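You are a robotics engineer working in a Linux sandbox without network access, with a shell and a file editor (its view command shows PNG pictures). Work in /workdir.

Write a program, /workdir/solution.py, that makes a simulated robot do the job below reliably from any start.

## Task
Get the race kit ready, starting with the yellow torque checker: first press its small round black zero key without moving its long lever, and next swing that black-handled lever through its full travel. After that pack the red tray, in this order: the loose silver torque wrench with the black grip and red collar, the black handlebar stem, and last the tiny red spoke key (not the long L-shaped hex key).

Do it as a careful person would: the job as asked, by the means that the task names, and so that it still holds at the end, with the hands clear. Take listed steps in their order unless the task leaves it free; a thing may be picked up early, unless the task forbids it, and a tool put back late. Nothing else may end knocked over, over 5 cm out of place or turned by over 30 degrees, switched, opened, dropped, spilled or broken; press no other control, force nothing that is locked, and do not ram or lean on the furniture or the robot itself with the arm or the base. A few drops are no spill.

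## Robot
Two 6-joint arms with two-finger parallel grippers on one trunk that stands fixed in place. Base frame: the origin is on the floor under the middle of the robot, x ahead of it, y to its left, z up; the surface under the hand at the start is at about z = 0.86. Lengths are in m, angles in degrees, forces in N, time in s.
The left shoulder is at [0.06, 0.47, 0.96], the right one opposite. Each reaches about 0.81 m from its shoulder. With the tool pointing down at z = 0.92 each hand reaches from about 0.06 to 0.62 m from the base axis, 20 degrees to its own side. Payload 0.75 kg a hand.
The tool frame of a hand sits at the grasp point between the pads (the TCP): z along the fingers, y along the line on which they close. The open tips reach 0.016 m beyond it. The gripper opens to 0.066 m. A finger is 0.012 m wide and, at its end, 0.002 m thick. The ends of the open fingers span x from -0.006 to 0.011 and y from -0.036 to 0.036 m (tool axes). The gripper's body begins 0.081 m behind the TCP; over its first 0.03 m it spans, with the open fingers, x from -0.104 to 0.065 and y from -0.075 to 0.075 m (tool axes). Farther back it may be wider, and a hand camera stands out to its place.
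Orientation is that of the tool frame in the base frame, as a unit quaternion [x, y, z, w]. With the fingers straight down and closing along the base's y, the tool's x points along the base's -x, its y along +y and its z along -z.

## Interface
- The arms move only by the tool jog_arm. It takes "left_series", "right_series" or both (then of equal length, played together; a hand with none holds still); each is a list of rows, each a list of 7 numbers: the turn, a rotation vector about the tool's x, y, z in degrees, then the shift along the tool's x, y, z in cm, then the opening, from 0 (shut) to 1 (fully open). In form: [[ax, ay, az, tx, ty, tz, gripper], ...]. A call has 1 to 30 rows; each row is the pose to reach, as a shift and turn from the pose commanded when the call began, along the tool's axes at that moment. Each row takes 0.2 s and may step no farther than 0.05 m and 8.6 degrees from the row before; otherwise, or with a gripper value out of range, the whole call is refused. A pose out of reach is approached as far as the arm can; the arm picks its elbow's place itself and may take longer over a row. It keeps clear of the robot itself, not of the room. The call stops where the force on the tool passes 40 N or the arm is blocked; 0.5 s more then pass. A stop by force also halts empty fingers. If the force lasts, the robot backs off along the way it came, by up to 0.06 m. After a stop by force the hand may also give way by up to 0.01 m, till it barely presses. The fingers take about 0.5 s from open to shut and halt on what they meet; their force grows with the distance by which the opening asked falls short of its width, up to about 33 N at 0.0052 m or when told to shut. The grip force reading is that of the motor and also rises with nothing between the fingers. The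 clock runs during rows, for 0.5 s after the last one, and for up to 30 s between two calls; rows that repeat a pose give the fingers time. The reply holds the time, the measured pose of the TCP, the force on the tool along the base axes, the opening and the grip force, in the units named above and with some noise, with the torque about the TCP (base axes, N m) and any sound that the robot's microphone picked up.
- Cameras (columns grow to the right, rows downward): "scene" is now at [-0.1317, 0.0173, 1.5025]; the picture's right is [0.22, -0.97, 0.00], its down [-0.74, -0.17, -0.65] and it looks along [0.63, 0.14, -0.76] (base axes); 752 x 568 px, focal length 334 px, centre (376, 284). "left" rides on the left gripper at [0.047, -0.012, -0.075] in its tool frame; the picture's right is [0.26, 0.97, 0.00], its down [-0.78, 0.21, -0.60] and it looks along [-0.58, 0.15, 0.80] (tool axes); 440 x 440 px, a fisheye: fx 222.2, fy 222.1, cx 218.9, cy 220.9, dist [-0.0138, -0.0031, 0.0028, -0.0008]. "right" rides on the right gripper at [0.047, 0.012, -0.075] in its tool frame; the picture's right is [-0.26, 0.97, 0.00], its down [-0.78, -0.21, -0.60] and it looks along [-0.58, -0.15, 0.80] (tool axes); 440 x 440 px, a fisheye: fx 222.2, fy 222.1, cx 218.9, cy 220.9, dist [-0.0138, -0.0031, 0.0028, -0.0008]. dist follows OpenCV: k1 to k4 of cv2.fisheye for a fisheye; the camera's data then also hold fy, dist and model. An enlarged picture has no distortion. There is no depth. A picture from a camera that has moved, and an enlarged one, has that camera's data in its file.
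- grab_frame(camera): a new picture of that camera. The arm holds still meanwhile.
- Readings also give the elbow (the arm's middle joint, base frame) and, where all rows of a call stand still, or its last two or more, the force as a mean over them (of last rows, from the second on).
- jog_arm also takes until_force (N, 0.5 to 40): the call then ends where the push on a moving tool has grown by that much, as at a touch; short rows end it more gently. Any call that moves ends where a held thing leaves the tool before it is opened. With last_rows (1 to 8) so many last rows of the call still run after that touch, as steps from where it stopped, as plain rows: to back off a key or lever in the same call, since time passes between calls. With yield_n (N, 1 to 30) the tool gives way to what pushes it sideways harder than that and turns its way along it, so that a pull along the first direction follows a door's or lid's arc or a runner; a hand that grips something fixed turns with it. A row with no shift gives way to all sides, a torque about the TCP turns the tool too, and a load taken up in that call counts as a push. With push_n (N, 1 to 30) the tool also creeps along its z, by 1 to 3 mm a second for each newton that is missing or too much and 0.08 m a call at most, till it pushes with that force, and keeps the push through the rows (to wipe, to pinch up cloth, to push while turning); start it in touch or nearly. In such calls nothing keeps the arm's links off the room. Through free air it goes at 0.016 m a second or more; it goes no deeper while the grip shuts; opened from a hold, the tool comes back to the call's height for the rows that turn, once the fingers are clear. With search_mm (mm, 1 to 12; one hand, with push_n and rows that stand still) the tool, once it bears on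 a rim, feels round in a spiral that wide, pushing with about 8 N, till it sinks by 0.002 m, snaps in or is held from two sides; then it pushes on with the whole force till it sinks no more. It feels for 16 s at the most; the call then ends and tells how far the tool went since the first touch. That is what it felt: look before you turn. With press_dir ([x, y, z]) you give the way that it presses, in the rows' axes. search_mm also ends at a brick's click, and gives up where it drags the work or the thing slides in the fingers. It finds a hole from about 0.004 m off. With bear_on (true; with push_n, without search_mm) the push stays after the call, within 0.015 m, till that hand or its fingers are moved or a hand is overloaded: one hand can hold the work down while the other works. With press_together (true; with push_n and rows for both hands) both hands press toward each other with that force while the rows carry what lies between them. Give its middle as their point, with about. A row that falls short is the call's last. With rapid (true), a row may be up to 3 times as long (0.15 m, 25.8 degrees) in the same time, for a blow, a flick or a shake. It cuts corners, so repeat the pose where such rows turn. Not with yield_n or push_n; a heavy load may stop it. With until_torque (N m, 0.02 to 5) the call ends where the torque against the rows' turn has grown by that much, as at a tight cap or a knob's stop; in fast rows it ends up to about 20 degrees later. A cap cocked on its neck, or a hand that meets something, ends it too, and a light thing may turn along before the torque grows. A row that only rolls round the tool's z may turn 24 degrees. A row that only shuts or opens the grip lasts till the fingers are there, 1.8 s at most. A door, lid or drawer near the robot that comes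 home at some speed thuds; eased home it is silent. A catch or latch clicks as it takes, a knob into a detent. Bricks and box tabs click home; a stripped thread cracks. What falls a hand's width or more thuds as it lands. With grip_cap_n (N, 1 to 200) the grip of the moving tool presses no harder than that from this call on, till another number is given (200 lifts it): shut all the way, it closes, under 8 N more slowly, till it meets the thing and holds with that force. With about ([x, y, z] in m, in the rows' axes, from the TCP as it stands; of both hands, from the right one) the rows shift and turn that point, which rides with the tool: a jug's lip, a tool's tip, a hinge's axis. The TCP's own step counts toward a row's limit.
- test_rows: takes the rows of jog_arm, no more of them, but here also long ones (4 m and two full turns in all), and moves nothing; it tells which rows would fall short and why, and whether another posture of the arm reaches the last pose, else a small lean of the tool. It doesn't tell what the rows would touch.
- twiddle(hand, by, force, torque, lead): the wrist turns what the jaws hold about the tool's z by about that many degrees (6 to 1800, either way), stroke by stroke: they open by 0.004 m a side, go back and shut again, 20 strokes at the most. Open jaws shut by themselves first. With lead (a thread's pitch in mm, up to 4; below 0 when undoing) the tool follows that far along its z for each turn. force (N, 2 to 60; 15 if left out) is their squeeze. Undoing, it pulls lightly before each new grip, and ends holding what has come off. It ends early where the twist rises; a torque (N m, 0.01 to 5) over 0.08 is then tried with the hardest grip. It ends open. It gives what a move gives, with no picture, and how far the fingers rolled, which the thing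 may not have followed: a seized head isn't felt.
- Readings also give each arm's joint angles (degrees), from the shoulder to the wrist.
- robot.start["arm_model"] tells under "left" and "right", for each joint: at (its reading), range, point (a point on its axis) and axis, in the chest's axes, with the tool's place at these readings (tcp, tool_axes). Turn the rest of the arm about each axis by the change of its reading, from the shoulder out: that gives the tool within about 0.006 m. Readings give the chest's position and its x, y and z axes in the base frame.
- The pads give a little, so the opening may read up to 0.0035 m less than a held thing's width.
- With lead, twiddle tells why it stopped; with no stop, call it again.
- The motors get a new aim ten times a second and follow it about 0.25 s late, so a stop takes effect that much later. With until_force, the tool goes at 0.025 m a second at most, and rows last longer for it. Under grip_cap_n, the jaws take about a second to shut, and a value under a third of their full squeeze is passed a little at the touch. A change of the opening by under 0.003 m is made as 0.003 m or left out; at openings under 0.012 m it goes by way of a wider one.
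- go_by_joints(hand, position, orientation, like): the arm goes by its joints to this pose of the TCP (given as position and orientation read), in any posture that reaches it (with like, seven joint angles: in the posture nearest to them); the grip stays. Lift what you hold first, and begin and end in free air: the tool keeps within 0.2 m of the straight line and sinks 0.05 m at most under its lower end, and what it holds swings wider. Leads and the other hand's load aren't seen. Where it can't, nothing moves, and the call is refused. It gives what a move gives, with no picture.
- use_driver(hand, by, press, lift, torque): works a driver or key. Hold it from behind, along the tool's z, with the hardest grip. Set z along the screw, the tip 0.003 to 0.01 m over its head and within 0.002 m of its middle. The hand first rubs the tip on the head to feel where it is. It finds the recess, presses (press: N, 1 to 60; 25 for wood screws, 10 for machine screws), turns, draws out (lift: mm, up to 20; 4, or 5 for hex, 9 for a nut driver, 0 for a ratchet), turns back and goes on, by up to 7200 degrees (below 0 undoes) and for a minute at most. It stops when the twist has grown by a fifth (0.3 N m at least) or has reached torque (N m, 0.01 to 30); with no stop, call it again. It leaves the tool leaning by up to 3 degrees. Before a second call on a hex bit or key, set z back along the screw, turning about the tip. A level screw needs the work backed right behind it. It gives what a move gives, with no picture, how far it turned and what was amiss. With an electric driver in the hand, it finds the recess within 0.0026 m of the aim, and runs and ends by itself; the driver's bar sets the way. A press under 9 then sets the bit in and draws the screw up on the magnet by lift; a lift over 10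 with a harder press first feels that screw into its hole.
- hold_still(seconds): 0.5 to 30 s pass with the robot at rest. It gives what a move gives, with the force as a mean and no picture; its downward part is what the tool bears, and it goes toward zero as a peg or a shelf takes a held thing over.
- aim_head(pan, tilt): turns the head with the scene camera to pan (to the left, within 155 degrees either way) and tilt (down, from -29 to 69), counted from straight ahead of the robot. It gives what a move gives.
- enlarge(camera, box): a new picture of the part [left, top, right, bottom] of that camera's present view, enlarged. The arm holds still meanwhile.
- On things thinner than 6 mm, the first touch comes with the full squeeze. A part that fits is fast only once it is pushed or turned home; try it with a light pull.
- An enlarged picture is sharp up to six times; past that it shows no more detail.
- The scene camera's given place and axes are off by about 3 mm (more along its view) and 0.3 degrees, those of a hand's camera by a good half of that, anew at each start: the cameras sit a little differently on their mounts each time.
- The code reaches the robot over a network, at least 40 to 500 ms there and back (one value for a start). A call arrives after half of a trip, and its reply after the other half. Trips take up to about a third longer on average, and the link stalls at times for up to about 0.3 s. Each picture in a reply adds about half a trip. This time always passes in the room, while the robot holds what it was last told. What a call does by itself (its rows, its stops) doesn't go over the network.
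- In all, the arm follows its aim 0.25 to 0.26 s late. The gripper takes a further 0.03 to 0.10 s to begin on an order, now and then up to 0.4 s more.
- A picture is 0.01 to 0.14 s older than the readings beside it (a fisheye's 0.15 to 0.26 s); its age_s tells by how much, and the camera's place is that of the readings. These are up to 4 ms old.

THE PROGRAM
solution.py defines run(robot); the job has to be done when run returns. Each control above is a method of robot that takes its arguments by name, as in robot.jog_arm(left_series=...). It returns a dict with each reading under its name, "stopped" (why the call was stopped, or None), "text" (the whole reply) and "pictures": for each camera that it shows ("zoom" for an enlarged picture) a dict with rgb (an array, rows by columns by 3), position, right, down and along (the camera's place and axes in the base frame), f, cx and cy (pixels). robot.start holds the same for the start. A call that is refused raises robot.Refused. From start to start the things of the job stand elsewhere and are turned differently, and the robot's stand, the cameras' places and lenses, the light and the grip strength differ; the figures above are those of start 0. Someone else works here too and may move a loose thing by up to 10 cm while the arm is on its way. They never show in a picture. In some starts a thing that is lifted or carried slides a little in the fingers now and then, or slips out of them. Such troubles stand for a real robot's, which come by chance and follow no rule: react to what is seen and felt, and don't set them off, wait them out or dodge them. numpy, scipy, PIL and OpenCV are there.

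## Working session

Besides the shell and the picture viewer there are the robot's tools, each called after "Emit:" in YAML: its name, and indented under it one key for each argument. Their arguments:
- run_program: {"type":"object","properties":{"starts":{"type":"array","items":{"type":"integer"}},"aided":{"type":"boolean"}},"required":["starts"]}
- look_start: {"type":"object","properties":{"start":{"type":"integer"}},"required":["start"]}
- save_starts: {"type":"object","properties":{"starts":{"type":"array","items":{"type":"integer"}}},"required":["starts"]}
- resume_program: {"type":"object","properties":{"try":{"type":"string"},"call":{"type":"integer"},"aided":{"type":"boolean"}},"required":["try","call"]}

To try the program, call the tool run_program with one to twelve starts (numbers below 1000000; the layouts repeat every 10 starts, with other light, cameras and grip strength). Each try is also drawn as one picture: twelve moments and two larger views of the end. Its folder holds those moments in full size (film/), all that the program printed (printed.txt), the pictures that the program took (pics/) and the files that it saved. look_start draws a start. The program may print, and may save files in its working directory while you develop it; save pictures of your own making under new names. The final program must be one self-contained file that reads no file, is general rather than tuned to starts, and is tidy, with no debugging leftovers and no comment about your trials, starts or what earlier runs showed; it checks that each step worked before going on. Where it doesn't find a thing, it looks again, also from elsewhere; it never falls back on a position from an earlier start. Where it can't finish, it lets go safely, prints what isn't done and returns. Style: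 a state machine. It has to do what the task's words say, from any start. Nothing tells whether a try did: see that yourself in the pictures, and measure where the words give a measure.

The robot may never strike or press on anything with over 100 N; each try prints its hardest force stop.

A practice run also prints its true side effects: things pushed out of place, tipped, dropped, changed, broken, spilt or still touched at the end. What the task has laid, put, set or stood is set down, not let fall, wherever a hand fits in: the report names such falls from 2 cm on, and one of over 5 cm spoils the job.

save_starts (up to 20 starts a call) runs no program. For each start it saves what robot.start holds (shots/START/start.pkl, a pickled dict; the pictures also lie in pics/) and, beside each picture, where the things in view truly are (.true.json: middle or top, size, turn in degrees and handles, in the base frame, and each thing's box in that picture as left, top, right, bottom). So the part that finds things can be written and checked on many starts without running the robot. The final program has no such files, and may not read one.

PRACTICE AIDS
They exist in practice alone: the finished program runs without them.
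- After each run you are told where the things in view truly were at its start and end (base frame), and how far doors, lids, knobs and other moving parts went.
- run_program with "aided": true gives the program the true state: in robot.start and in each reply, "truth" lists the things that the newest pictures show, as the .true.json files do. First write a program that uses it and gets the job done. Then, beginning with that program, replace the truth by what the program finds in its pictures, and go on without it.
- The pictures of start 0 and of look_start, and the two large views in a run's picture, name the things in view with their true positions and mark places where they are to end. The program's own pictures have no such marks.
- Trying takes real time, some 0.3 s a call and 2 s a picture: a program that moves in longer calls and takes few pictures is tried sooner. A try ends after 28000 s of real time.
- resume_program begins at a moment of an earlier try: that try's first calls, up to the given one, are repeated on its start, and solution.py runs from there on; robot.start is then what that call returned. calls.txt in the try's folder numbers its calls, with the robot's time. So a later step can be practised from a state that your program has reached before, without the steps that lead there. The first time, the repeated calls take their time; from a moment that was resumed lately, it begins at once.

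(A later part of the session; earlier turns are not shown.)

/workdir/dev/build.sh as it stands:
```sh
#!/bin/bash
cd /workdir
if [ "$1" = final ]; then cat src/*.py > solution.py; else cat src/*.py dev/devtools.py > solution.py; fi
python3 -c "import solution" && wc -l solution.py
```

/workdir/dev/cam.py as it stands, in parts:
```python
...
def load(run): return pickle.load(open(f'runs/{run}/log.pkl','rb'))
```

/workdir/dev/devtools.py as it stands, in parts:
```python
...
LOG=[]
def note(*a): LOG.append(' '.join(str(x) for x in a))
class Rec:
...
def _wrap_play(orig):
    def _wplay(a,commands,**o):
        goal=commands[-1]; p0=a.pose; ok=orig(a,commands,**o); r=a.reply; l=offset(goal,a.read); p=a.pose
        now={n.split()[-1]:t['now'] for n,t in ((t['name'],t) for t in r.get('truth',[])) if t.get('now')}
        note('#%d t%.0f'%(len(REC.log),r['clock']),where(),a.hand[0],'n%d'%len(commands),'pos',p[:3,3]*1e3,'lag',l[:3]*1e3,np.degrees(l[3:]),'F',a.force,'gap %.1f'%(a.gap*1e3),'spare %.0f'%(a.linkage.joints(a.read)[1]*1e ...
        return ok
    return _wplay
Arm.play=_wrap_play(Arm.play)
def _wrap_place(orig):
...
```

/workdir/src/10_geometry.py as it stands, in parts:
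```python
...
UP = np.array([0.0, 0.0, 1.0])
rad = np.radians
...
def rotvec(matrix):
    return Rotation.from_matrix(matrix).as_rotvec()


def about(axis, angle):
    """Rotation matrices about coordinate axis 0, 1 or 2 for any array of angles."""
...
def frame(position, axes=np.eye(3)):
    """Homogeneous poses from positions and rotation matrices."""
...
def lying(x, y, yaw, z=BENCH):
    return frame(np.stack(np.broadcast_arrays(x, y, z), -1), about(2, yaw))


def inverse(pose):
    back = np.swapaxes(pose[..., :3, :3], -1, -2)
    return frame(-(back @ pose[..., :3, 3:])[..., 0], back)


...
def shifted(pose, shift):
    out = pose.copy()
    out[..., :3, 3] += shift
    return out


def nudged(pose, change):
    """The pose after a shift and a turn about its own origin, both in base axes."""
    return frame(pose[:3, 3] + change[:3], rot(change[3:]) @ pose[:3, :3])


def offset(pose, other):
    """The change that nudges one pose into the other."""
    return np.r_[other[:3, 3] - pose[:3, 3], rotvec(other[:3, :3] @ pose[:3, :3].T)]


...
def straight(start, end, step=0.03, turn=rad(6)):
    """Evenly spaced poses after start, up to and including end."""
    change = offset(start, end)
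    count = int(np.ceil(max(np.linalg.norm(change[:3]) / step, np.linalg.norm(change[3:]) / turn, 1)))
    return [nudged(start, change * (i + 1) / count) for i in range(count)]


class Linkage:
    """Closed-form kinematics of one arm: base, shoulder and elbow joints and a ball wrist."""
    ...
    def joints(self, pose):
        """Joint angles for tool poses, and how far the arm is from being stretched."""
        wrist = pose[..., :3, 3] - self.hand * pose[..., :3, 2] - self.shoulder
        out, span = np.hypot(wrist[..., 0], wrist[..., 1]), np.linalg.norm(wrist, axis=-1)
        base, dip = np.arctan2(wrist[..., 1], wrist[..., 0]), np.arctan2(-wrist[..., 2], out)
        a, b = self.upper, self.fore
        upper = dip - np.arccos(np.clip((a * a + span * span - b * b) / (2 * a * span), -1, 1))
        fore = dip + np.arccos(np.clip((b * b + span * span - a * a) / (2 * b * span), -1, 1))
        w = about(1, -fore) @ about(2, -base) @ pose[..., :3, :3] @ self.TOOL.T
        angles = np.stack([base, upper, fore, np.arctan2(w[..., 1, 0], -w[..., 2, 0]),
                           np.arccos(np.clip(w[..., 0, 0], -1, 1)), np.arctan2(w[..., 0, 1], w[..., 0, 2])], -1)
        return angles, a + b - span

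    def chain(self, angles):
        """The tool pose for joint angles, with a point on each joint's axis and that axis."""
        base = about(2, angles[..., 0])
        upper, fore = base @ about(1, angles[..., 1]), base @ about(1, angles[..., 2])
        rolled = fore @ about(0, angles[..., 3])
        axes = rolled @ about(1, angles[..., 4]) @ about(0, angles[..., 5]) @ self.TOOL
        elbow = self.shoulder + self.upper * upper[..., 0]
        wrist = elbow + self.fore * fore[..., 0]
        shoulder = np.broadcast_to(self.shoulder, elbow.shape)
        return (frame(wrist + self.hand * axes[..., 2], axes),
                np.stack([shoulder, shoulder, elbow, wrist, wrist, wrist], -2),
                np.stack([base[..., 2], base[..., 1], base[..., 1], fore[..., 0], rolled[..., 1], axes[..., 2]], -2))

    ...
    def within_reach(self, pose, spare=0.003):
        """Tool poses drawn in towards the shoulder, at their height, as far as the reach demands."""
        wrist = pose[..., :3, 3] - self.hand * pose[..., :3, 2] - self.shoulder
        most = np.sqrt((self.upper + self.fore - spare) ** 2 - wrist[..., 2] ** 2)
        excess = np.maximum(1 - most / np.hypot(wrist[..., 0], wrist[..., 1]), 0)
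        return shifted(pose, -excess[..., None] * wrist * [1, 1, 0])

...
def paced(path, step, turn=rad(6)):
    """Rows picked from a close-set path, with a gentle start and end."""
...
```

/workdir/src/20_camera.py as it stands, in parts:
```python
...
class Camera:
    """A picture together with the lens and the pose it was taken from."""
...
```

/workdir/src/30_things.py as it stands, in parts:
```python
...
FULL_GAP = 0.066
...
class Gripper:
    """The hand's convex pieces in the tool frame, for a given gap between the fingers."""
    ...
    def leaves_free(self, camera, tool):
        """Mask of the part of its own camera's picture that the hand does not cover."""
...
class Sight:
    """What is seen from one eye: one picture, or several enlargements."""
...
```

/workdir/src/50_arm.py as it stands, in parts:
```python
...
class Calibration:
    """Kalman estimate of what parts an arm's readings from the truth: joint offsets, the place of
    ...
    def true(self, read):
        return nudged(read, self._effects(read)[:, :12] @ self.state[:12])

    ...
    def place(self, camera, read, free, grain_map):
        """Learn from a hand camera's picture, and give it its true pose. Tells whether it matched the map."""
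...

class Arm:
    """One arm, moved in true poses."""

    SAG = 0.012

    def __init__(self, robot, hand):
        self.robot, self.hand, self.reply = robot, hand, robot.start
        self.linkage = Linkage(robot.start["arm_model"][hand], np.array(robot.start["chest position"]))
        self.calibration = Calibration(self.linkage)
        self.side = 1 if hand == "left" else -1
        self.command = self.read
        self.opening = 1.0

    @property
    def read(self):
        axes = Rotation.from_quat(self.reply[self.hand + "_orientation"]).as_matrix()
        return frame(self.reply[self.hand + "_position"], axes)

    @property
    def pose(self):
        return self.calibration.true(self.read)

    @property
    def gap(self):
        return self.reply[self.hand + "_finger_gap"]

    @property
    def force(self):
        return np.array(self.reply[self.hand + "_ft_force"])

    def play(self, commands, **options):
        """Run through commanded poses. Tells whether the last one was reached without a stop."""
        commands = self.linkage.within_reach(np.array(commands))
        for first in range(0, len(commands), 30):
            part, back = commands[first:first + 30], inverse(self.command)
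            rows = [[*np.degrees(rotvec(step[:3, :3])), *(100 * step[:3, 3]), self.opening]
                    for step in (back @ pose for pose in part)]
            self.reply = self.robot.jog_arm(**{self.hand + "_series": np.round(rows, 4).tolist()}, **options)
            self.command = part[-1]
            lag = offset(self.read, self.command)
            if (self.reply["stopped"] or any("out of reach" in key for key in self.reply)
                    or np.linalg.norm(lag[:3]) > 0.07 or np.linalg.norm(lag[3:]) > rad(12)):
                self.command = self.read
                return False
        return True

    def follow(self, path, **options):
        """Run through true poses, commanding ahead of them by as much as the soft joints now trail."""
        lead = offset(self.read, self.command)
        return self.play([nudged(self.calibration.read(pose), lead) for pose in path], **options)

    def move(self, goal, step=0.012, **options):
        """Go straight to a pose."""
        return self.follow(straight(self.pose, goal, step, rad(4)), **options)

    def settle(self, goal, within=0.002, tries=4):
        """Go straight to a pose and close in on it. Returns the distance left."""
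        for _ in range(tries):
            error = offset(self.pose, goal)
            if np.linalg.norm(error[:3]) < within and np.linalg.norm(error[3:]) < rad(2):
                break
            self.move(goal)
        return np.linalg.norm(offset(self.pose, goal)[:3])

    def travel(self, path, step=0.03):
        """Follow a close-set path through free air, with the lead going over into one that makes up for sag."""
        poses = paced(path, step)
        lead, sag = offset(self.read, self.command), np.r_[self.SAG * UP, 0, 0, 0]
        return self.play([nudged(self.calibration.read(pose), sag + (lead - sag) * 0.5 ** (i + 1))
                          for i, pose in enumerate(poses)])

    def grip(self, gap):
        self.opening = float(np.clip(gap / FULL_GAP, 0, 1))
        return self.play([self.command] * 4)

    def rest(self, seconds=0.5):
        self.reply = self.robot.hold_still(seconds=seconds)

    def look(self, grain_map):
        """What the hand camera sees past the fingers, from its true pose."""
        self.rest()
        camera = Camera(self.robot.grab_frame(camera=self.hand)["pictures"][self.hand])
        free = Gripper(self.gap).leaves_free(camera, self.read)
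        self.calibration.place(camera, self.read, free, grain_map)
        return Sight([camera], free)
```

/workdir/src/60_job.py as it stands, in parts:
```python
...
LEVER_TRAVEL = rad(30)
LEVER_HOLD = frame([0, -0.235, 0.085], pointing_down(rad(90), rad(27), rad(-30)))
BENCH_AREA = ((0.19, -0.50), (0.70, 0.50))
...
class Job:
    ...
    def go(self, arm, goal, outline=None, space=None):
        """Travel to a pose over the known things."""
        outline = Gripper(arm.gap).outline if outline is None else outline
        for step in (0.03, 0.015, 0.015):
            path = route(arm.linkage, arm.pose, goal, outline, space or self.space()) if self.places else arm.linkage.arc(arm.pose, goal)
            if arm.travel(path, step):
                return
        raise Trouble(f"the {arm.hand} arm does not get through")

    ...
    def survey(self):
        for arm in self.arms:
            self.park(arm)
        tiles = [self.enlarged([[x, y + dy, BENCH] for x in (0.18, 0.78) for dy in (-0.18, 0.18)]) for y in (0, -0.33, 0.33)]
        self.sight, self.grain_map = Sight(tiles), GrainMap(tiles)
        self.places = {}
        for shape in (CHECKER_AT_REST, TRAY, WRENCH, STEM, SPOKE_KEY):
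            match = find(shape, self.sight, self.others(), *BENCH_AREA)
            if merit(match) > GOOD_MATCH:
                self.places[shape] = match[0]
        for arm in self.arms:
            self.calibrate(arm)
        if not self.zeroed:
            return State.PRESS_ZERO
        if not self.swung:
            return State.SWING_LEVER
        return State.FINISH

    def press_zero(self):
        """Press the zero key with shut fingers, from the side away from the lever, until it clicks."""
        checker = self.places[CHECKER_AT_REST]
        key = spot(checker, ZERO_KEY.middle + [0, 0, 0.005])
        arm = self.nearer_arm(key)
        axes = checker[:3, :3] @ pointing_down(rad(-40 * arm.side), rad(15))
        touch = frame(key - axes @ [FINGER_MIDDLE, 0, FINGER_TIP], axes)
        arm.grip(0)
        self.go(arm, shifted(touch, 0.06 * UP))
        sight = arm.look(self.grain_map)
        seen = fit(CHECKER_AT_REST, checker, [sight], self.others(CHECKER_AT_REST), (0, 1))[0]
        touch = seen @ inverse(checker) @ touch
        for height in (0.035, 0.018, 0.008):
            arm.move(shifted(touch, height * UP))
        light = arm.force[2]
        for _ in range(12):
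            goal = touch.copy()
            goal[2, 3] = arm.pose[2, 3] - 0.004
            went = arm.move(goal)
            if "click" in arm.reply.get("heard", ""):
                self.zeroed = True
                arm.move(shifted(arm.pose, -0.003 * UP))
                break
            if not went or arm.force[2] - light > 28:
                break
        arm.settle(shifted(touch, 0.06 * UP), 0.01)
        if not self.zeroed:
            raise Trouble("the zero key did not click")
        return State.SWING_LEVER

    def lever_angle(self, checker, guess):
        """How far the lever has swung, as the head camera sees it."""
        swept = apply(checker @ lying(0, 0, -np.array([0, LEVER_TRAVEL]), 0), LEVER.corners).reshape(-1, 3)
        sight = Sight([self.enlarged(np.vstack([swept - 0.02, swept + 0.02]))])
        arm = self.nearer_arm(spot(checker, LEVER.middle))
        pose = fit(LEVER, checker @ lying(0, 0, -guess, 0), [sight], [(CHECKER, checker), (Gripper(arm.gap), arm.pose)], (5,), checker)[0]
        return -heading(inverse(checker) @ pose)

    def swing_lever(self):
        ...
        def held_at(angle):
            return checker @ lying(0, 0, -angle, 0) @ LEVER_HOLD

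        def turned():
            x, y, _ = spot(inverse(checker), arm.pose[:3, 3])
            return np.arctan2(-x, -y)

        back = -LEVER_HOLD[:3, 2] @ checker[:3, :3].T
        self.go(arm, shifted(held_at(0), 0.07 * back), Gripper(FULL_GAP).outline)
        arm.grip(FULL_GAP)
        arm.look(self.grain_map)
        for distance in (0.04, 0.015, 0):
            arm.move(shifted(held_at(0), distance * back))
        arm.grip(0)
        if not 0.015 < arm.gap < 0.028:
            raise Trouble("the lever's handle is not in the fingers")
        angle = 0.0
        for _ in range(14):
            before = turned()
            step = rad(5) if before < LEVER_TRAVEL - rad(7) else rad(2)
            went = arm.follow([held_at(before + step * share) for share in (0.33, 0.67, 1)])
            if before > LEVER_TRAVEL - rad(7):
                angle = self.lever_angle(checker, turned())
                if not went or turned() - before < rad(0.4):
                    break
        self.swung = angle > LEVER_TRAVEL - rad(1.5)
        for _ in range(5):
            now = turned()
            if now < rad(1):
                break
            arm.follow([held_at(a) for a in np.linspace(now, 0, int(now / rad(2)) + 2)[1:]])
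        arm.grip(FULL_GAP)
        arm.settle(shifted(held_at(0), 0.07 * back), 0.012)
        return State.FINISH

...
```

```bash
cd /workdir; python3 - <<'E'
s=open('src/10_geometry.py').read()
s=s.replace("angles = np.stack([base, upper, fore, np.arctan2","angles = np.stack([base, upper, fore - upper, np.arctan2")
s=s.replace("base @ about(1, angles[..., 1]), base @ about(1, angles[..., 2])","base @ about(1, angles[..., 1]), base @ about(1, angles[..., 1] + angles[..., 2])")
open('src/10_geometry.py','w').write(s)
s=open('src/50_arm.py').read()
a=s.index("class Arm:")
s=s[:a]+'''class Arm:
    """One arm, moved in true poses. Its soft joints sag and stick, so commands lead the wanted pose:
    by what the arm now trails, and by each joint's dead band in the way that it is to turn."""

    SAG = np.array([0, 0, 0.008, 0, 0, 0])
    DEAD_BAND = rad([0.18, 0.9, 0.35, 0, 0, 0])

    def __init__(self, robot, hand):
        self.robot, self.hand, self.reply = robot, hand, robot.start
        self.linkage = Linkage(robot.start["arm_model"][hand], np.array(robot.start["chest position"]))
        self.calibration = Calibration(self.linkage)
        self.side = 1 if hand == "left" else -1
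        self.command, self.slack = self.read, np.zeros(6)
        self.opening = 1.0

    @property
    def read(self):
        axes = Rotation.from_quat(self.reply[self.hand + "_orientation"]).as_matrix()
        return frame(self.reply[self.hand + "_position"], axes)

    @property
    def pose(self):
        return self.calibration.true(self.read)

    @property
    def gap(self):
        return self.reply[self.hand + "_finger_gap"]

    @property
    def force(self):
        return np.array(self.reply[self.hand + "_ft_force"])

    def _play(self, commands):
        """Run through commanded poses. Tells whether the last one was reached without a stop."""
        commands = self.linkage.within_reach(np.array(commands))
        for first in range(0, len(commands), 30):
            part = commands[first:first + 30]
            rows = [[*np.degrees(rotvec(step[:3, :3])), *(100 * step[:3, 3]), self.opening]
                    for step in inverse(self.command) @ part]
            self.reply = self.robot.jog_arm(**{self.hand + "_series": np.round(rows, 4).tolist()})
            for turn in np.diff(self.linkage.joints(np.array([self.command, *part]))[0], axis=0):
                self.slack = np.clip(self.slack + turn, -self.DEAD_BAND, self.DEAD_BAND)
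            self.command = part[-1]
            lag = offset(self.read, self.command)
            if (self.reply["stopped"] or any("out of reach" in key for key in self.reply)
                    or np.linalg.norm(lag[:3]) > 0.07 or np.linalg.norm(lag[3:]) > rad(12)):
                self.command, self.slack = self.read, np.zeros(6)
                return False
        return True

    def _turned(self, pose, turns):
        return self.linkage.chain(self.linkage.joints(pose)[0] + turns)[0]

    def follow(self, path, relax=False):
        """Run through true poses. With relax, any lead that built up against a contact is let go."""
        lead = offset(self.read, self._turned(self.command, -self.slack))
        slack, angles, commands = self.slack, self.linkage.joints(self.read)[0], []
        for pose in path:
            read = self.calibration.read(pose)
            before, angles = angles, self.linkage.joints(read)[0]
            slack = np.clip(slack + 6 * (angles - before), -self.DEAD_BAND, self.DEAD_BAND)
            lead = (lead + self.SAG) / 2 if relax else lead
            command = self._turned(self.linkage.within_reach(nudged(read, lead)), slack)
            commands += straight(commands[-1] if commands else self.command, command, 0.047, rad(8.2))
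        return self._play(commands)

    def move(self, goal, relax=False):
        """Go straight to a pose."""
        return self.follow(straight(self.pose, goal, 0.012, rad(4)), relax)

    def settle(self, goal, within=0.002, tries=4):
        """Go straight to a pose and close in on it. Returns the distance left."""
        for _ in range(tries):
            error = offset(self.pose, goal)
            if np.linalg.norm(error[:3]) < within and np.linalg.norm(error[3:]) < rad(2):
                break
            self.move(goal)
        return np.linalg.norm(offset(self.pose, goal)[:3])

    def grip(self, gap):
        self.opening = float(np.clip(gap / FULL_GAP, 0, 1))
        return self._play([self.command] * 4)

    def rest(self, seconds=0.5):
        self.reply = self.robot.hold_still(seconds=seconds)

    def look(self, grain_map):
        """What the hand camera sees past the fingers, from its true pose."""
        self.rest()
        camera = Camera(self.robot.grab_frame(camera=self.hand)["pictures"][self.hand])
        free = Gripper(self.gap).leaves_free(camera, self.read)
        self.calibration.place(camera, self.read, free, grain_map)
        return Sight([camera], free)
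'''
open('src/50_arm.py','w').write(s)

s=open('src/60_job.py').read()
s=s.replace("if arm.travel(path, step):","if arm.follow(paced(path, step), relax=True):")
s=s.replace("rad(-40 * arm.side), rad(15))","rad(-40 * arm.side), rad(28))")
a=s.index("        for height in (0.035, 0.018, 0.008):")
b=s.index("        if not self.zeroed:\n            raise")
s=s[:a]+'''        for height in (0.035, 0.018, 0.008):
            arm.move(shifted(touch, height * UP))
        light, pushes_since_click = arm.force[2], 0
        for _ in range(14):
            went = arm.move(shifted(arm.pose, -0.003 * UP))
            self.zeroed |= "click" in arm.reply.get("heard", "")
            pushes_since_click += self.zeroed
            if not went or pushes_since_click > 2 or arm.force[2] - light > 28:
                break
        arm.move(shifted(touch, 0.06 * UP), relax=True)
'''+s[b:]
a=s.index("        angle = 0.0\n")
b=s.index("        arm.grip(FULL_GAP)\n        arm.settle")
s=s[:a]+'''        def draw(step):
            """Carry the hand round the pivot, giving way to forces along the lever and upright."""
            pose = arm.pose
            along = (pose[:3, 3] - checker[:3, 3]) * [1, 1, 0]
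            along /= np.linalg.norm(along)
            give = 0.0002 * (arm.force @ along) * along + 0.0004 * arm.force[2] * UP
            shares = np.linspace(0, 1, int(abs(step) / rad(1.2)) + 2)[1:]
            return arm.follow([checker @ lying(0, 0, -step * share, 0) @ inverse(checker) @ shifted(pose, give * share)
                               for share in shares])

        angle = 0.0
        for _ in range(20):
            before = turned()
            went = draw(rad(3) if before < LEVER_TRAVEL - rad(5) else rad(1.5))
            if before > LEVER_TRAVEL - rad(4):
                angle = self.lever_angle(checker, turned())
                if not went or turned() - before < rad(0.4):
                    break
        self.swung = angle > LEVER_TRAVEL - rad(1.5)
        for _ in range(14):
            if turned() < rad(1):
                break
            draw(-min(turned(), rad(3)))
'''+s[b:]
s=s.replace("arm.settle(shifted(held_at(0), 0.07 * back), 0.012)","arm.move(shifted(held_at(0), 0.07 * back), relax=True)")
s=s.replace("[0, -0.235, 0.085]","[0, -0.238, 0.085]")
open('src/60_job.py','w').write(s)
s=open('dev/devtools.py').read()
s=s.replace("Arm.play=_wrap_play(Arm.play)","""Arm._play=_wrap_play(Arm._play)
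def _wrap_follow(orig):
    def _wfollow(a,path,relax=False):
        ok=orig(a,path,relax); e=offset(path[-1],a.pose); LOG[-1]=LOG[-1].replace(' lag ',' err %s lag '%(e[:3]*1e3)); return ok
    return _wfollow
Arm.follow=_wrap_follow(Arm.follow)""").replace("'lag',l[:3]*1e3,np.degrees(l[3:]),","'lag',l[:3]*1e3,")
s=s.replace("def note(*a): LOG.append(' '.join(str(x) for x in a))","import re\ndef note(*a): LOG.append(re.sub(r' +',' ',' '.join(str(x) for x in a)).replace('[ ','[').replace(' ]',']').replace('/follow','').replace('torque ',''))")
s=s.replace("LOG[-1]=LOG[-1].replace(' lag ',' err %s lag '%(e[:3]*1e3))","note(LOG.pop().replace(' lag ',' err %s lag '%(e[:3]*1e3)))")
open('dev/devtools.py','w').write(s)
E
dev/build.sh
```

```text
1310 solution.py
```

Emit:
run_program:
  starts: [4,2]
  aided: true

```text
start 4: the program ran to its end; ended at 141 s after 79 calls; force stops 1, the hardest at 40 N; side effects: none; picture: runs/007_start4/film.png
truly, at the start (base frame, m): torque checker zero key middle [0.48, -0.078, 0.925], slid to -0.0 (shut 0.0, open 0.004); torque checker lever middle [0.535, -0.168, 0.945], turned to 0.0 degrees (shut 0.0, open 30.0); torque wrench middle [0.3, -0.241, 0.876], turned 90.0 degrees; race tray top [0.36, 0.2, 0.864], turned 0.0 degrees; stem middle [0.535, 0.059, 0.88], turned 0.0 degrees; spoke key middle [0.4, -0.1, 0.867], turned 0.0 degrees; microfibre cloth middle [0.308, -0.043, 0.861], its own corners [[0.235, 0.036, 0.861], [0.231, -0.111, 0.863], [0.378, -0.119, 0.861], [0.382, 0.028, 0.863]], 100% lying open; brake pad middle [0.55, 0.46, 0.862], turned -90.0 degrees; red race tray middle [0.36, 0.2, 0.885], turned 0.0 degrees; hex key middle [0.571, 0.315, 0.869], turned -80.0 degrees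; brake pad middle [0.6, 0.51, 0.862], turned -60.0 degrees
truly, at the end (base frame, m): torque checker zero key middle [0.48, -0.078, 0.925], slid to -0.0 (shut 0.0, open 0.004); torque checker lever middle [0.535, -0.168, 0.945], turned to 0.1 degrees (shut 0.0, open 30.0); torque wrench middle [0.3, -0.241, 0.876], turned 90.0 degrees; race tray top [0.36, 0.2, 0.864], turned 0.0 degrees; stem middle [0.535, 0.059, 0.88], turned 0.0 degrees; spoke key middle [0.4, -0.1, 0.867], turned 0.0 degrees; red race tray middle [0.36, 0.2, 0.885], turned 0.0 degrees; clamped wheel middle [0.5, -0.76, 1.27], turned to 0.1 degrees (shut 0.0, open 360.0); brake pad middle [0.55, 0.46, 0.862], turned -90.0 degrees; hex key middle [0.571, 0.315, 0.869], turned -80.0 degrees
truly, parts that move: torque checker zero key slides from 0 (shut) to 4 (open) mm: -0 at the start, -0 to 4 on the way, -0 at the end; torque checker lever turns from 0 (shut) to 30 (open) degrees: 0 at the start, 0 to 30 on the way, 0.1 at the end; clamped wheel turns from 0 (shut) to 360 (open) degrees: 0 at the start, 0 to 0.1 on the way, 0.1 at the end; chains drawer slides from 0 (shut) to 470 (open) mm: 0 at the start, 0 to 0 on the way, 0 at the end; cassettes drawer slides from 0 (shut) to 470 (open) mm: 0 at the start, 0 to 0 on the way, 0 at the end

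start 2: the program ran to its end; ended at 119 s after 83 calls; force stops 0; side effects: none; picture: runs/007_start2/film.png
truly, at the start (base frame, m): torque checker zero key middle [0.53, -0.078, 0.925], slid to -0.0 (shut 0.0, open 0.004); torque checker lever middle [0.585, -0.168, 0.945], turned to 0.0 degrees (shut 0.0, open 30.0); torque wrench middle [0.332, -0.183, 0.876], turned -83.0 degrees; race tray top [0.41, 0.2, 0.864], turned 0.0 degrees; stem middle [0.585, 0.059, 0.88], turned 0.0 degrees; spoke key middle [0.518, -0.169, 0.866], turned -57.0 degrees; red race tray middle [0.41, 0.2, 0.885], turned 0.0 degrees; microfibre cloth middle [0.358, -0.043, 0.861], its own corners [[0.285, 0.036, 0.861], [0.281, -0.111, 0.863], [0.428, -0.119, 0.861], [0.432, 0.028, 0.863]], 100% lying open
truly, at the end (base frame, m): torque checker zero key middle [0.53, -0.078, 0.925], slid to -0.0 (shut 0.0, open 0.004); torque checker lever middle [0.585, -0.168, 0.945], turned to 0.1 degrees (shut 0.0, open 30.0); torque wrench middle [0.332, -0.183, 0.876], turned -83.0 degrees; race tray top [0.41, 0.2, 0.864], turned 0.0 degrees; stem middle [0.585, 0.059, 0.88], turned 0.0 degrees; spoke key middle [0.518, -0.169, 0.866], turned -57.0 degrees; red race tray middle [0.41, 0.2, 0.885], turned 0.0 degrees; clamped wheel middle [0.55, -0.76, 1.27], turned to 0.0 degrees (shut 0.0, open 360.0)
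truly, parts that move: torque checker zero key slides from 0 (shut) to 4 (open) mm: -0 at the start, -0 to 4 on the way, -0 at the end; torque checker lever turns from 0 (shut) to 30 (open) degrees: 0 at the start, 0 to 30 on the way, 0.1 at the end; clamped wheel turns from 0 (shut) to 360 (open) degrees: 0 at the start, 0 to 0 on the way, 0 at the end; chains drawer slides from 0 (shut) to 470 (open) mm: 0 at the start, 0 to 0 on the way, 0 at the end; cassettes drawer slides from 0 (shut) to 470 (open) mm: 0 at the start, 0 to 0 on the way, 0 at the end
```

```bash
cd /workdir; for r in runs/007*; do grep -v "survey\|find" $r/log.txt | tail -n +7| cut -c1-200; done
```

```text
#28 t51 press_zero/grip r n4 pos [217.6 -501. 1127.1] lag [0.8 -1. -1.8] F [4.6 1.1 3.4] gap 0.0 spare 208 
#29 t56 press_zero/go r n21 pos [522.7 -81.5 1007.7] err [-0.9 -0.6 1.7] lag [-0.9 -3.4 0.9] F [-18.3 -16.3 -5.5] gap 0.0 spare 43 
#31 look matched shift [0.7 -1.2 -0.7] [-0. -0. -0.]
#31 fit checker [583.9 -39.3 860.] yaw 0.0 tilt 0.0 q0.83 v0.71 moved [0.5 -0.5 0.] [0. 0. 0.] 
#32 t59 press_zero/move r n3 pos [523.3 -80.8 976.3] err [-0.8 0.6 -4.7] lag [1.2 -0.2 -18.1] F [21.9 18.2 3.4] gap 0.0 spare 56 
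#33 t60 press_zero/move r n2 pos [523.7 -82.4 962.7] err [-0.4 -1. -1.2] lag [-1.8 1.4 -14.9] F [18.6 16.7 2.8] gap 0.0 spare 62 
#34 t61 press_zero/move r n1 pos [525.5 -81.1 960.8] err [1.4 0.3 6.9] lag [-0.4 1.7 6.5] F [2.3 3.9 6.6] gap 0.0 spare 64 
#35 t62 press_zero/move r n1 pos [525.4 -81.5 957.7] err [-0.1 -0.4 -0.1] lag [-0.4 1.3 6.4] F [2.5 3.3 6.2] gap 0.0 spare 65 
#36 t62 press_zero/move r n1 pos [525.5 -81.5 954.8] err [0. -0. 0.1] lag [-0.3 1.4 6.5] F [3.5 3.8 6.7] gap 0.0 spare 66 
#37 t63 press_zero/move r n1 pos [525.4 -81.4 951.4] err [-0.1 0.1 -0.4] lag [-0.4 1.5 6.1] F [2.9 3. 5.8] gap 0.0 spare 67 
#38 t64 press_zero/move r n1 pos [525.9 -81.1 949.9] err [0.5 0.3 1.5] lag [0.2 1.8 7.6] F [2.7 2.8 7.1] gap 0.0 spare 68 {'key': 0.0004}
#39 t65 press_zero/move r n1 pos [526. -81.1 948.2] err [0.1 0.1 1.3] lag [0.4 1.9 8.9] F [2.6 3.4 8.8] gap 0.0 spare 68 {'key': 0.002}
#40 t65 press_zero/move r n1 pos [526.4 -80.8 947.3] err [0.3 0.3 2.1] lag [0.7 2.3 11.] F [2.6 2.5 9.2] gap 0.0 spare 69 click {'key': 0.003}
#41 t66 press_zero/move r n1 pos [526.5 -80.6 945.9] err [0.1 0.2 1.6] lag [0.9 2.5 12.6] F [3.9 2.9 12.4] gap 0.0 spare 69 {'key': 0.004}
#42 t67 press_zero/move r n1 pos [527. -80.4 945.7] err [0.5 0.3 2.8] lag [1.5 2.8 15.4] F [6.7 4.8 15.2] gap 0.0 spare 70 {'key': 0.004}
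#43 t69 press_zero/move r n6 pos [522.9 -79.3 1003.3] err [-1.2 2. -2.7] lag [-0.3 0.1 -18.] F [-6.6 -6.4 -8.3] gap 0.0 spare 43 
#44 t72 swing_lever/go r n11 pos [550.9 -307.7 998.9] err [-1.3 0.9 -0.1] lag [0.4 2.8 -13.8] F [18. 3.4 1.4] gap 0.0 spare 150 
#45 t74 swing_lever/grip r n4 pos [550.9 -308.9 999.8] lag [0.4 1.6 -13.] F [12.6 2. 0.3] gap 65.9 spare 151 
#47 look matched shift [0.2 -0.3 -0.2] [0. -0. 0.1]
#48 t76 swing_lever/move r n3 pos [563.7 -294. 977.2] err [-1.8 1. 1.4] lag [-4.3 -1.4 0.1] F [-12.9 -3.1 -0.8] gap 65.9 spare 147 
#49 t78 swing_lever/move r n3 pos [576.3 -283.6 955.8] err [-0.4 0. -0.8] lag [-4.5 -1.4 -0.5] F [-16.1 -4.5 0.] gap 65.9 spare 142 
#50 t79 swing_lever/move r n2 pos [583.6 -276.1 944.6] err [0.2 0.8 -0.4] lag [-4.1 -0.6 -0.7] F [-16.3 -5.1 -0.3] gap 65.9 spare 137 
#51 t80 swing_lever/grip r n4 pos [584.7 -276. 944.4] lag [-3. -0.5 -0.9] F [-16. -5.2 0.3] gap 23.8 spare 137 
#52 t82 swing_lever/draw r n3 pos [573.6 -275.7 944.4] err [1.4 1. -0.1] lag [1.3 1.3 -13.6] F [21.3 5.7 -3.] gap 23.8 spare 150 {'lever': 2.6}
#53 t83 swing_lever/draw r n3 pos [562.6 -275.2 944.6] err [1.2 -1.6 1.4] lag [2.5 -0.2 -12.1] F [21.7 4.7 -1.1] gap 23.8 spare 162 {'lever': 5.3}
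#54 t84 swing_lever/draw r n3 pos [551.4 -273.7 944.4] err [1. -1.3 0.2] lag [3.5 -1.3 -11.6] F [23.4 5.2 -3.4] gap 23.8 spare 176 {'lever': 8.0}
#55 t85 swing_lever/draw r n3 pos [541. -272.2 944.5] err [1.5 -2. 1.5] lag [5.1 -3.3 -10.] F [24.1 5.3 -2.] gap 23.8 spare 186 {'lever': 10.6}
#56 t86 swing_lever/draw r n3 pos [530.2 -269.9 944.6] err [1. -2.1 0.9] lag [6.1 -5.3 -8.9] F [22. 4.3 -5.5] gap 23.8 spare 197 {'lever': 13.2}
#57 t88 swing_lever/draw r n3 pos [521. -267.7 944.5] err [2.3 -2.7 2.1] lag [8.4 -7.8 -6.7] F [26.3 3.1 -0.4] gap 23.8 spare 207 {'lever': 15.5}
#58 t89 swing_lever/draw r n3 pos [510.7 -264.7 944.7] err [1. -2.4 0.3] lag [9.3 -10.1 -6.2] F [27.4 1.9 -3.] gap 23.8 spare 214 {'lever': 18.1}
#59 t90 swing_lever/draw r n3 pos [502. -261.2 944.5] err [2.3 -2.6 1.] lag [11.6 -12.6 -5.1] F [26.2 -2.1 -3.3] gap 23.8 spare 218 {'lever': 20.4}
#60 t91 swing_lever/draw r n3 pos [492. -257.2 944.5] err [1. -1.9 1.4] lag [12.6 -14.3 -3.6] F [29.5 -1.3 -3.7] gap 23.8 spare 225 {'lever': 23.0}
#61 t92 swing_lever/draw r n3 pos [483.7 -253.6 944.5] err [2.1 -3.3 1.5] lag [14.7 -17.5 -2.] F [29.5 -4.5 -1.6] gap 24.1 spare 227 {'lever': 25.3}
#62 t93 swing_lever/draw r n3 pos [474.8 -249.3 944.4] err [1.4 -2.7 0.5] lag [16.1 -20.1 -1.4] F [28.7 -4.8 -0.2] gap 24.1 spare 228 {'lever': 27.7}
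#63 t94 swing_lever/draw r n2 pos [470.3 -246.6 944.1] err [0.2 -1.8 -0.2] lag [13.6 -24.2 -0.4] F [12. -18.7 -2.5] gap 24.1 spare 228 thud {'lever': 29.0}
#64 fit lever [583.4 -38.8 860.] yaw -28.9 tilt 0.0 q0.85 v0.79 moved [0. 0. 0.] [0. 0. -0.4] 
#65 t96 swing_lever/draw r n2 pos [466.4 -244.6 944.6] err [2.6 0.9 1.5] lag [18.8 -21. -1.4] F [35.6 -2.9 -2.4] gap 24.5 spare 228 {'lever': 30.0}
#66 fit lever [583.4 -38.8 860.] yaw -30.0 tilt 0.0 q0.85 v0.78 moved [0. 0. 0.] [0. 0. -0.4] 
#67 t97 swing_lever/draw r n2 pos [466.5 -244.8 944.8] err [3.8 -5.9 1.1] lag [20.4 -29. 9.8] F [19.6 -22.3 -0.4] gap 24.8 spare 226 {'lever': 30.0}
#68 fit lever [583.4 -38.8 860.] yaw -29.9 tilt 0.0 q0.85 v0.75 moved [0. 0. 0.] [0. 0. -0.4] 
#69 t98 swing_lever/draw r n3 pos [472.1 -248.1 944.7] err [-4.4 4.3 0.1] lag [16.7 -20.1 10.5] F [18.2 -8.8 4.6] gap 24.5 spare 228 {'lever': 28.4}
#70 t99 swing_lever/draw r n3 pos [480.6 -252.2 944.8] err [-2.6 1.2 -1.7] lag [11.3 -21.1 9.5] F [5.5 -15.7 1.2] gap 24.5 spare 226 {'lever': 26.1}
#71 t100 swing_lever/draw r n3 pos [489.3 -256.1 944.9] err [-1.7 3.3 -0.4] lag [9.6 -17.7 9.2] F [2.8 -14.2 3.2] gap 24.5 spare 224 {'lever': 23.7}
#72 t101 swing_lever/draw r n3 pos [498.7 -260. 944.8] err [-1.3 3. -1.4] lag [8.2 -14.5 7.8] F [4.8 -10.6 3.8] gap 24.1 spare 221 {'lever': 21.3}
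#73 t103 swing_lever/draw r n3 pos [508.5 -263.9 945.2] err [-1.4 1.7 -1.1] lag [6.7 -12.7 6.7] F [-0.6 -10.2 0.8] gap 24.1 spare 216 {'lever': 18.7}
#74 t104 swing_lever/draw r n3 pos [518.4 -267.1 944.8] err [-1.5 2.3 -0.6] lag [5.3 -10.3 6.2] F [-2.5 -8.4 2.] gap 24.1 spare 210 {'lever': 16.1}
#75 t105 swing_lever/draw r n3 pos [528.7 -270. 945.1] err [-1.3 2. -0.6] lag [3.9 -8.2 5.6] F [-5.8 -7. 0.9] gap 23.8 spare 202 {'lever': 13.5}
#76 t106 swing_lever/draw r n3 pos [539.2 -272. 944.8] err [-1.5 2.1 -0.6] lag [2.5 -6. 5.2] F [-5.6 -6.9 0.1] gap 23.8 spare 193 {'lever': 10.9}
#77 t107 swing_lever/draw r n3 pos [550.3 -273.7 945.1] err [-0.9 1.8 0.3] lag [1.6 -4.1 5.6] F [-8.1 -5. 0.6] gap 23.8 spare 183 {'lever': 8.3}
#78 t109 swing_lever/draw r n3 pos [562.5 -275.2 944.9] err [0. 1.2 -0.4] lag [1.6 -2.8 5.3] F [-10.2 -4.7 0.] gap 23.8 spare 170 {'lever': 5.3}
#79 t110 swing_lever/draw r n3 pos [572.9 -275.7 944.8] err [-2. 1.3 -0.1] lag [-0.4 -1.5 5.3] F [-13. -3.7 2.2] gap 23.8 spare 157 {'lever': 2.7}
#80 t111 swing_lever/draw r n3 pos [583.1 -276. 944.8] err [-0.2 0.8 -0.9] lag [-0.6 -0.6 4.5] F [-15.6 -3.2 1.4] gap 23.8 spare 145 {'lever': 0.3}
#81 t113 swing_lever/grip r n4 pos [582.7 -275.1 941.1] lag [-1.1 0.2 0.7] F [-6.5 -2.3 2.9] gap 65.5 spare 144 {'lever': 0.1}
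#82 t115 swing_lever/move r n7 pos [553.4 -308.4 1000.9] err [1.3 0.2 1.9] lag [2.9 2.1 -11.9] F [17.4 4.4 -0.2] gap 65.5 spare 149 {'lever': 0.1}
#83 t119 finish/park/go r n19 pos [220.7 -502.4 1127.7] err [0.7 -2.4 7.7] lag [3.9 -2.3 -1.2] F [7.9 -1. 6.6] gap 65.5 spare 206 {'lever': 0.1}
cpu 9
#28 t59 press_zero/grip r n4 pos [217.4 -503.1 1128.1] lag [0.8 -3.2 -0.5] F [0.1 1.9 -4.4] gap 0.0 spare 211 
#29 t64 press_zero/go r n21 pos [484.5 -81.9 1006.8] err [-1.4 -0. 0.8] lag [-1.7 -2.6 -0.5] F [-13. -13.2 -3.6] gap 0.0 spare 76 
#31 look matched shift [0.7 -0.2 1.4] [-0. -0. -0.]
#31 fit checker [545. -40. 860.] yaw 0.0 tilt 0.0 q0.86 v0.73 moved [-0.7 -0.1 0.] [0. 0. 0.] 
#32 t68 press_zero/move r n3 pos [484.5 -81.9 981.9] err [-0.8 0.1 1.] lag [-0.3 0.6 5.9] F [3. 2.4 5.7] gap 0.0 spare 90 
#33 t69 press_zero/move r n2 pos [485.3 -81.6 965.2] err [0.1 0.4 1.3] lag [0.2 1. 7.2] F [2.7 2.4 5.8] gap 0.0 spare 98 
#34 t70 press_zero/move r n1 pos [485.4 -82.1 954.2] err [0.2 -0.1 0.3] lag [-1. 2.7 7.4] F [1.9 2.5 6.3] gap 0.0 spare 100 
#35 t71 press_zero/move r n1 pos [486.2 -82.8 951.9] err [0.8 -0.7 0.7] lag [-0.2 2.1 8.1] F [1.6 2.4 7.3] gap 0.0 spare 101 {'key': 0.0006}
#36 t72 press_zero/move r n1 pos [486.1 -82.6 950.4] err [-0.1 0.2 1.5] lag [-0.2 2.4 9.6] F [0.8 3. 8.4] gap 0.0 spare 102 {'key': 0.0022}
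#37 t74 press_zero/move r n1 pos [486.2 -82.7 948.4] err [0.2 -0.2 1.] lag [-0. 2.3 10.6] F [2.2 3.7 10.1] gap 0.0 spare 103 click {'key': 0.004}
#38 t75 press_zero/move r n1 pos [486.3 -82.6 948.2] err [0.1 0.1 2.8] lag [0.1 2.5 13.4] F [6.1 5.9 13.7] gap 0.0 spare 104 {'key': 0.004}
#39 t76 press_zero/move r n1 pos [486.8 -82. 948.2] err [0.5 0.6 3.] lag [0.6 3.1 16.3] F [4.3 5.8 16.5] gap 0.0 spare 104 {'key': 0.004}
#40 t78 press_zero/move r n5 pos [484.8 -82.6 1004.7] err [-0.4 -0.6 -1.2] lag [0.5 -2. -20.2] F [0.7 0.4 -8.1] gap 0.0 spare 79 
#41 t81 swing_lever/go r n11 pos [513.4 -310.5 1002.6] err [-1.1 -0.9 3.6] lag [0.6 1.1 -9.3] F [15.7 2.7 0.7] gap 0.0 spare 190 
#42 t83 swing_lever/grip r n4 pos [514. -311.3 1003.1] lag [1.2 0.3 -8.8] F [7.9 2.8 -4.] gap 65.5 spare 191 
#44 look matched shift [0.7 -0.7 1.1] [0.1 -0.1 -0.2]
#45 t87 swing_lever/move r n3 pos [527. -293.8 975.7] err [-0.9 2.3 -0.2] lag [-2.8 -1.2 1.5] F [-13.2 -4.6 -0.6] gap 65.5 spare 189 
#46 t88 swing_lever/move r n3 pos [538.1 -285.1 956.2] err [-0.8 -0.4 -0.4] lag [-3.4 -1.7 1.4] F [-12.1 -4.5 1.] gap 65.5 spare 185 
#47 t90 swing_lever/move r n2 pos [545.7 -276.7 945.] err [0.1 1.1 0.] lag [-3.1 -0.6 1.6] F [-12.1 -4.8 0.9] gap 65.5 spare 181 
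#48 t92 swing_lever/grip r n4 pos [545.8 -276.1 943.8] lag [-3. 0. 0.4] F [-13.7 -3.9 1.5] gap 23.0 spare 181 
#49 t93 swing_lever/draw r n3 pos [534.2 -276. 944.3] err [0.8 0.6 -0.1] lag [0.8 1.5 -11.1] F [17.3 2.1 -2.4] gap 23.0 spare 195 {'lever': 2.8}
#50 t95 swing_lever/draw r n3 pos [522.6 -275.4 944.3] err [0.6 -1. 1.] lag [1.4 0.6 -9.9] F [18.9 4.6 -1.] gap 23.0 spare 209 {'lever': 5.7}
#51 t96 swing_lever/draw r n3 pos [511.3 -274. 944.4] err [0.9 -1.4 0.5] lag [2.3 -0.7 -9.3] F [21.5 4.2 -3.5] gap 23.0 spare 221 {'lever': 8.4}
#52 t98 swing_lever/draw r n3 pos [501.8 -272.7 944.7] err [2.4 -2.2 1.7] lag [4.7 -2.8 -7.5] F [21.5 4.1 -1.9] gap 23.0 spare 232 {'lever': 10.7}
#53 t99 swing_lever/draw r n3 pos [491.2 -270.6 944.9] err [1.1 -2.1 0.9] lag [5.8 -4.8 -6.4] F [23.2 3.4 -2.4] gap 23.0 spare 241 {'lever': 13.3}
#54 t101 swing_lever/draw r n3 pos [481.6 -268. 944.9] err [1.9 -2.2 1.] lag [7.7 -6.9 -5.3] F [23.9 3.5 -1.7] gap 23.0 spare 248 {'lever': 15.7}
#55 t102 swing_lever/draw r n3 pos [472.8 -265.1 945.1] err [2.4 -2.6 0.8] lag [10.1 -9.4 -4.3] F [23.9 0. -4.8] gap 23.0 spare 255 {'lever': 17.9}
#56 t104 swing_lever/draw r n3 pos [463.1 -261.8 945.1] err [1.5 -2.2 1.9] lag [11.5 -11.5 -2.4] F [23.8 -1.3 -0.2] gap 23.0 spare 260 {'lever': 20.5}
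#57 t105 swing_lever/draw r n3 pos [453. -257.7 945.2] err [0.8 -1.8 0.2] lag [12.3 -13.2 -2.] F [25. -3.1 0.8] gap 23.0 spare 264 {'lever': 23.1}
#58 t107 swing_lever/draw r n3 pos [442.7 -253.5 945.4] err [0.4 -2.2 -0.2] lag [12.6 -15.3 -2.1] F [27.2 -4.4 0.4] gap 23.0 spare 267 {'lever': 25.8}
#59 t108 swing_lever/draw r n2 pos [437.7 -250.9 945.5] err [-0.2 -1.6 0.] lag [10.7 -18.3 -3.7] F [20.6 -10.4 -3.] gap 23.0 spare 267 {'lever': 27.2}
#60 t110 swing_lever/draw r n2 pos [433.3 -248.7 945.3] err [1.1 -0.7 1.] lag [14.2 -16.8 2.3] F [23.5 -8.7 0.2] gap 23.0 spare 267 {'lever': 28.4}
#61 fit lever [545.7 -39.8 860.] yaw -28.6 tilt 0.0 q0.85 v0.78 moved [0. 0. 0.] [0. 0. -0.4] 
#62 t111 swing_lever/draw r n2 pos [428. -245.7 945.4] err [-0.2 -0.6 -0.] lag [11.7 -19.4 1.3] F [13.2 -18.8 -0.8] gap 23.0 spare 266 thud {'lever': 29.8}
#63 fit lever [545.7 -39.8 860.] yaw -30.1 tilt 0.0 q0.83 v0.77 moved [0. 0. 0.] [0. 0. -0.4] 
#64 t113 swing_lever/draw r n2 pos [426.8 -245.9 945.9] err [5.2 -1.7 0.9] lag [19.4 -18.6 -0.3] F [40. -4.6 -3.8] gap 23.0 spare 267 {'lever': 30.0}
#65 fit lever [545.7 -39.8 860.] yaw -28.5 tilt 0.0 q0.85 v0.69 moved [0. 0. 0.] [0. 0. 1.4] 
#66 t116 swing_lever/draw r n3 pos [451.5 -258.6 945.7] err [12.3 -9.6 1.3] lag [27.9 -28.3 9.8] F [4.2 -10. 3.6] gap 23.4 spare 260 {'lever': 23.5}
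#67 t117 swing_lever/draw r n3 pos [461.2 -262.6 945.9] err [-1.3 2. -1.3] lag [26.5 -26.2 8.6] F [5.1 -5. 1.] gap 23.4 spare 258 {'lever': 20.9}
#68 t119 swing_lever/draw r n3 pos [470.9 -266. 945.7] err [-1.9 1.3 -0.6] lag [24.6 -24.7 8.5] F [2.8 -4.4 1.9] gap 23.4 spare 254 {'lever': 18.3}
#69 t120 swing_lever/draw r n3 pos [481.4 -268.9 945.8] err [-1.3 1.3 -0.7] lag [23.3 -23.4 7.9] F [0.4 -4.9 1.1] gap 23.0 spare 250 {'lever': 15.8}
#70 t122 swing_lever/draw r n3 pos [492. -271.6 945.5] err [-1.3 1.3 -0.7] lag [22. -21.9 7.3] F [-1.2 -3.4 1.] gap 23.0 spare 243 {'lever': 13.1}
#71 t123 swing_lever/draw r n3 pos [502.7 -273.6 945.7] err [-1.3 1.2 -0.2] lag [20.7 -20.6 7.2] F [-5.3 -3.7 -0.9] gap 23.0 spare 235 {'lever': 10.5}
#72 t125 swing_lever/draw r n3 pos [514.7 -275.7 945.3] err [-0.2 0.7 -0.] lag [20.4 -19.8 7.3] F [-7.7 -4.3 0.2] gap 23.0 spare 226 {'lever': 7.6}
#73 t126 swing_lever/draw r n3 pos [525.9 -277. 945.4] err [-1.1 1. 0.] lag [19.3 -18.7 7.5] F [-10.6 -1.8 0.1] gap 23.0 spare 217 {'lever': 4.8}
#74 t128 swing_lever/draw r n3 pos [537.7 -277.2 945.] err [-0.6 1. -0.4] lag [18.7 -17.5 7.2] F [-11.8 -3.2 0.6] gap 23.0 spare 205 {'lever': 2.0}
#75 t129 swing_lever/draw r n2 pos [545. -277.3 944.8] err [-0.6 0.8 -0.4] lag [18.1 -16.7 6.9] F [-14.9 -5.2 -0.8] gap 23.0 spare 197 {'lever': 0.2}
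#76 t131 swing_lever/grip r n4 pos [544.4 -276.1 943.4] lag [17.5 -15.5 5.5] F [-5.7 -1. 2.8] gap 65.9 spare 196 {'lever': 0.1}
#77 t133 swing_lever/move r n6 pos [534.9 -323.2 1006.5] err [20.4 -13.5 7.5] lag [19.4 -12.4 -10.2] F [0.8 2.2 -7.2] gap 65.9 spare 172 {'lever': 0.1}
#78 t136 finish/park/go r n19 pos [448.8 -393.2 1048.7] err [228.8 106.8 -71.3] lag [231.7 105.3 -78.1] F [-11.5 -1.1 -5.4] gap 65.9 spare 179 STOP stopped in row 9 (right hand): the force on the tool
#79 t141 finish/park/go r n19 pos [224.8 -499.1 1125.8] err [4.8 0.9 5.8] lag [8.1 0.8 -2.8] F [7.7 -1.4 6.4] gap 65.9 spare 213 {'lever': 0.1, 'wheel': 0.1}
cpu 9
```

```bash
cd /workdir; python3 - <<'E'
import pickle
st,log=pickle.load(open('runs/007_start4/log.pkl','rb'))
for i in(62,64,65,66,78):
    n,t,k,r,_=log[i-1]
    print(i,n,r['stopped'],{a:b for a,b in r.items() if not a.startswith(('left','chest','head','text','pictures','truth','right_joint','right_elbow'))})
    if i in (64,65): print('   TEXT',r['text'][:300],'...',r['text'][-500:])
print([t for t in log[-1][3]['truth'] if 'wheel' in t['name']])
E
ls runs/007_start4/film
```

```text
62 jog_arm None {'stopped': None, 'clock': 111.4, 'right_position': [0.4215, -0.2475, 0.9397], 'right_orientation': [-0.467, 0.816, -0.134, 0.313], 'right_ft_force': [13.2, -18.8, -0.8], 'right_moment': [0.14, 0.08, 0.75], 'right_finger_gap': 0.023, 'right_grasp_force': 33.2, "right joints allow a turn about the tool's z of": [150.0, -190.0], 'heard': 'thud'}
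64 jog_arm None {'stopped': None, 'clock': 113.2, 'right_position': [0.4203, -0.2478, 0.9402], 'right_orientation': [-0.462, 0.817, -0.141, 0.316], 'right_ft_force': [40.0, -4.6, -3.8], 'right_moment': [-0.05, 0.28, 0.94], 'right_finger_gap': 0.023, 'right_grasp_force': 32.7, "right joints allow a turn about the tool's z of": [150.0, -200.0]}
   TEXT clock: 113.2
left_position: [0.2113, 0.485, 1.1305]
left_orientation: [-0.007, 1.0, -0.02, 0.02]
left_ft_force: [1.6, 0.9, 0.9]
left_moment: [-0.02, -0.03, -0.01]
left_finger_gap: 0.0659
left_grasp_force: 0.0
left_joint angles: [-9.1, -38.1, 0.0, 109.2, 2.7, 107.1, -7.6]
left_elbow: [-0.0759, 0.448, ... 478, 0.9402]
right_orientation: [-0.462, 0.817, -0.141, 0.316]
right_ft_force: [40.0, -4.6, -3.8]
right_moment: [-0.05, 0.28, 0.94]
right_finger_gap: 0.023
right_grasp_force: 32.7
right_joint angles: [42.3, 0.7, 0.0, 123.1, -48.7, 31.3, 20.3]
right_elbow: [0.1071, -0.4269, 1.259]
right joints allow a turn about the tool's z of: [150.0, -200.0]
chest position: [0.0011, -0.0001, 0.9598]
chest axes: [[1.0, 0.0001, -0.0012], [-0.0001, 1.0, 0.0001], [0.0012, -0.0001, 1.0]]
head pan, tilt: [0.0, 48.0]
65 enlarge None {'stopped': None, '6.27 times; it has an f, cx and cy of its own': ''}
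   TEXT 6.27 times; it has an f, cx and cy of its own ... 6.27 times; it has an f, cx and cy of its own
66 jog_arm None {'stopped': None, 'clock': 115.7, 'right_position': [0.445, -0.2604, 0.9401], 'right_orientation': [-0.497, 0.792, -0.158, 0.316], 'right_ft_force': [4.2, -10.0, 3.6], 'right_moment': [-0.82, 0.21, 0.64], 'right_finger_gap': 0.0234, 'right_grasp_force': 33.6, "right joints allow a turn about the tool's z of": [160.0, -190.0]}
78 jog_arm stopped in row 9 (right hand): the force on the tool passed its limit at 40 N (the readings are from after the stop); the commanded pose is now the measured one {'stopped': 'stopped in row 9 (right hand): the force on the tool passed its limit at 40 N (the readings are from after the stop); the commanded pose is now the measured one', 'clock': 135.7, 'right_position': [0.4421, -0.3909, 1.0448], 'right_orientation': [-0.569, 0.798, 0.05, 0.195], 'right_ft_force': [-11.5, -1.1, -5.4], 'right_moment': [-0.14, 0.31, 0.08], 'right_finger_gap': 0.0659, 'right_grasp_force': 0.0, "right joints allow a turn about the tool's z of": [240.0, -100.0], 'stops so far': '1, the hardest at 40 N', 'stopped in row 9 (right hand)': 'the force on the tool passed its limit at 40 N (the readings are from after the stop); the commanded pose is now the measured one'}
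[{'name': 'clamped wheel', 'centre': [0.5, -0.76, 1.27], 'handles': [[0.5, -0.46, 1.27]], 'moves': 'turns', 'axis': [1.0, 0.0, 0.0], 'pivot': [0.5, -0.76, 1.27], 'now': 0.1, 'shut_open': [0.0, 360.0]}]
00_0s.png
01_8s.png
02_21s.png
03_34s.png
04_50s.png
05_64s.png
06_81s.png
07_93s.png
08_105s.png
09_119s.png
10_133s.png
11_141s.png
```

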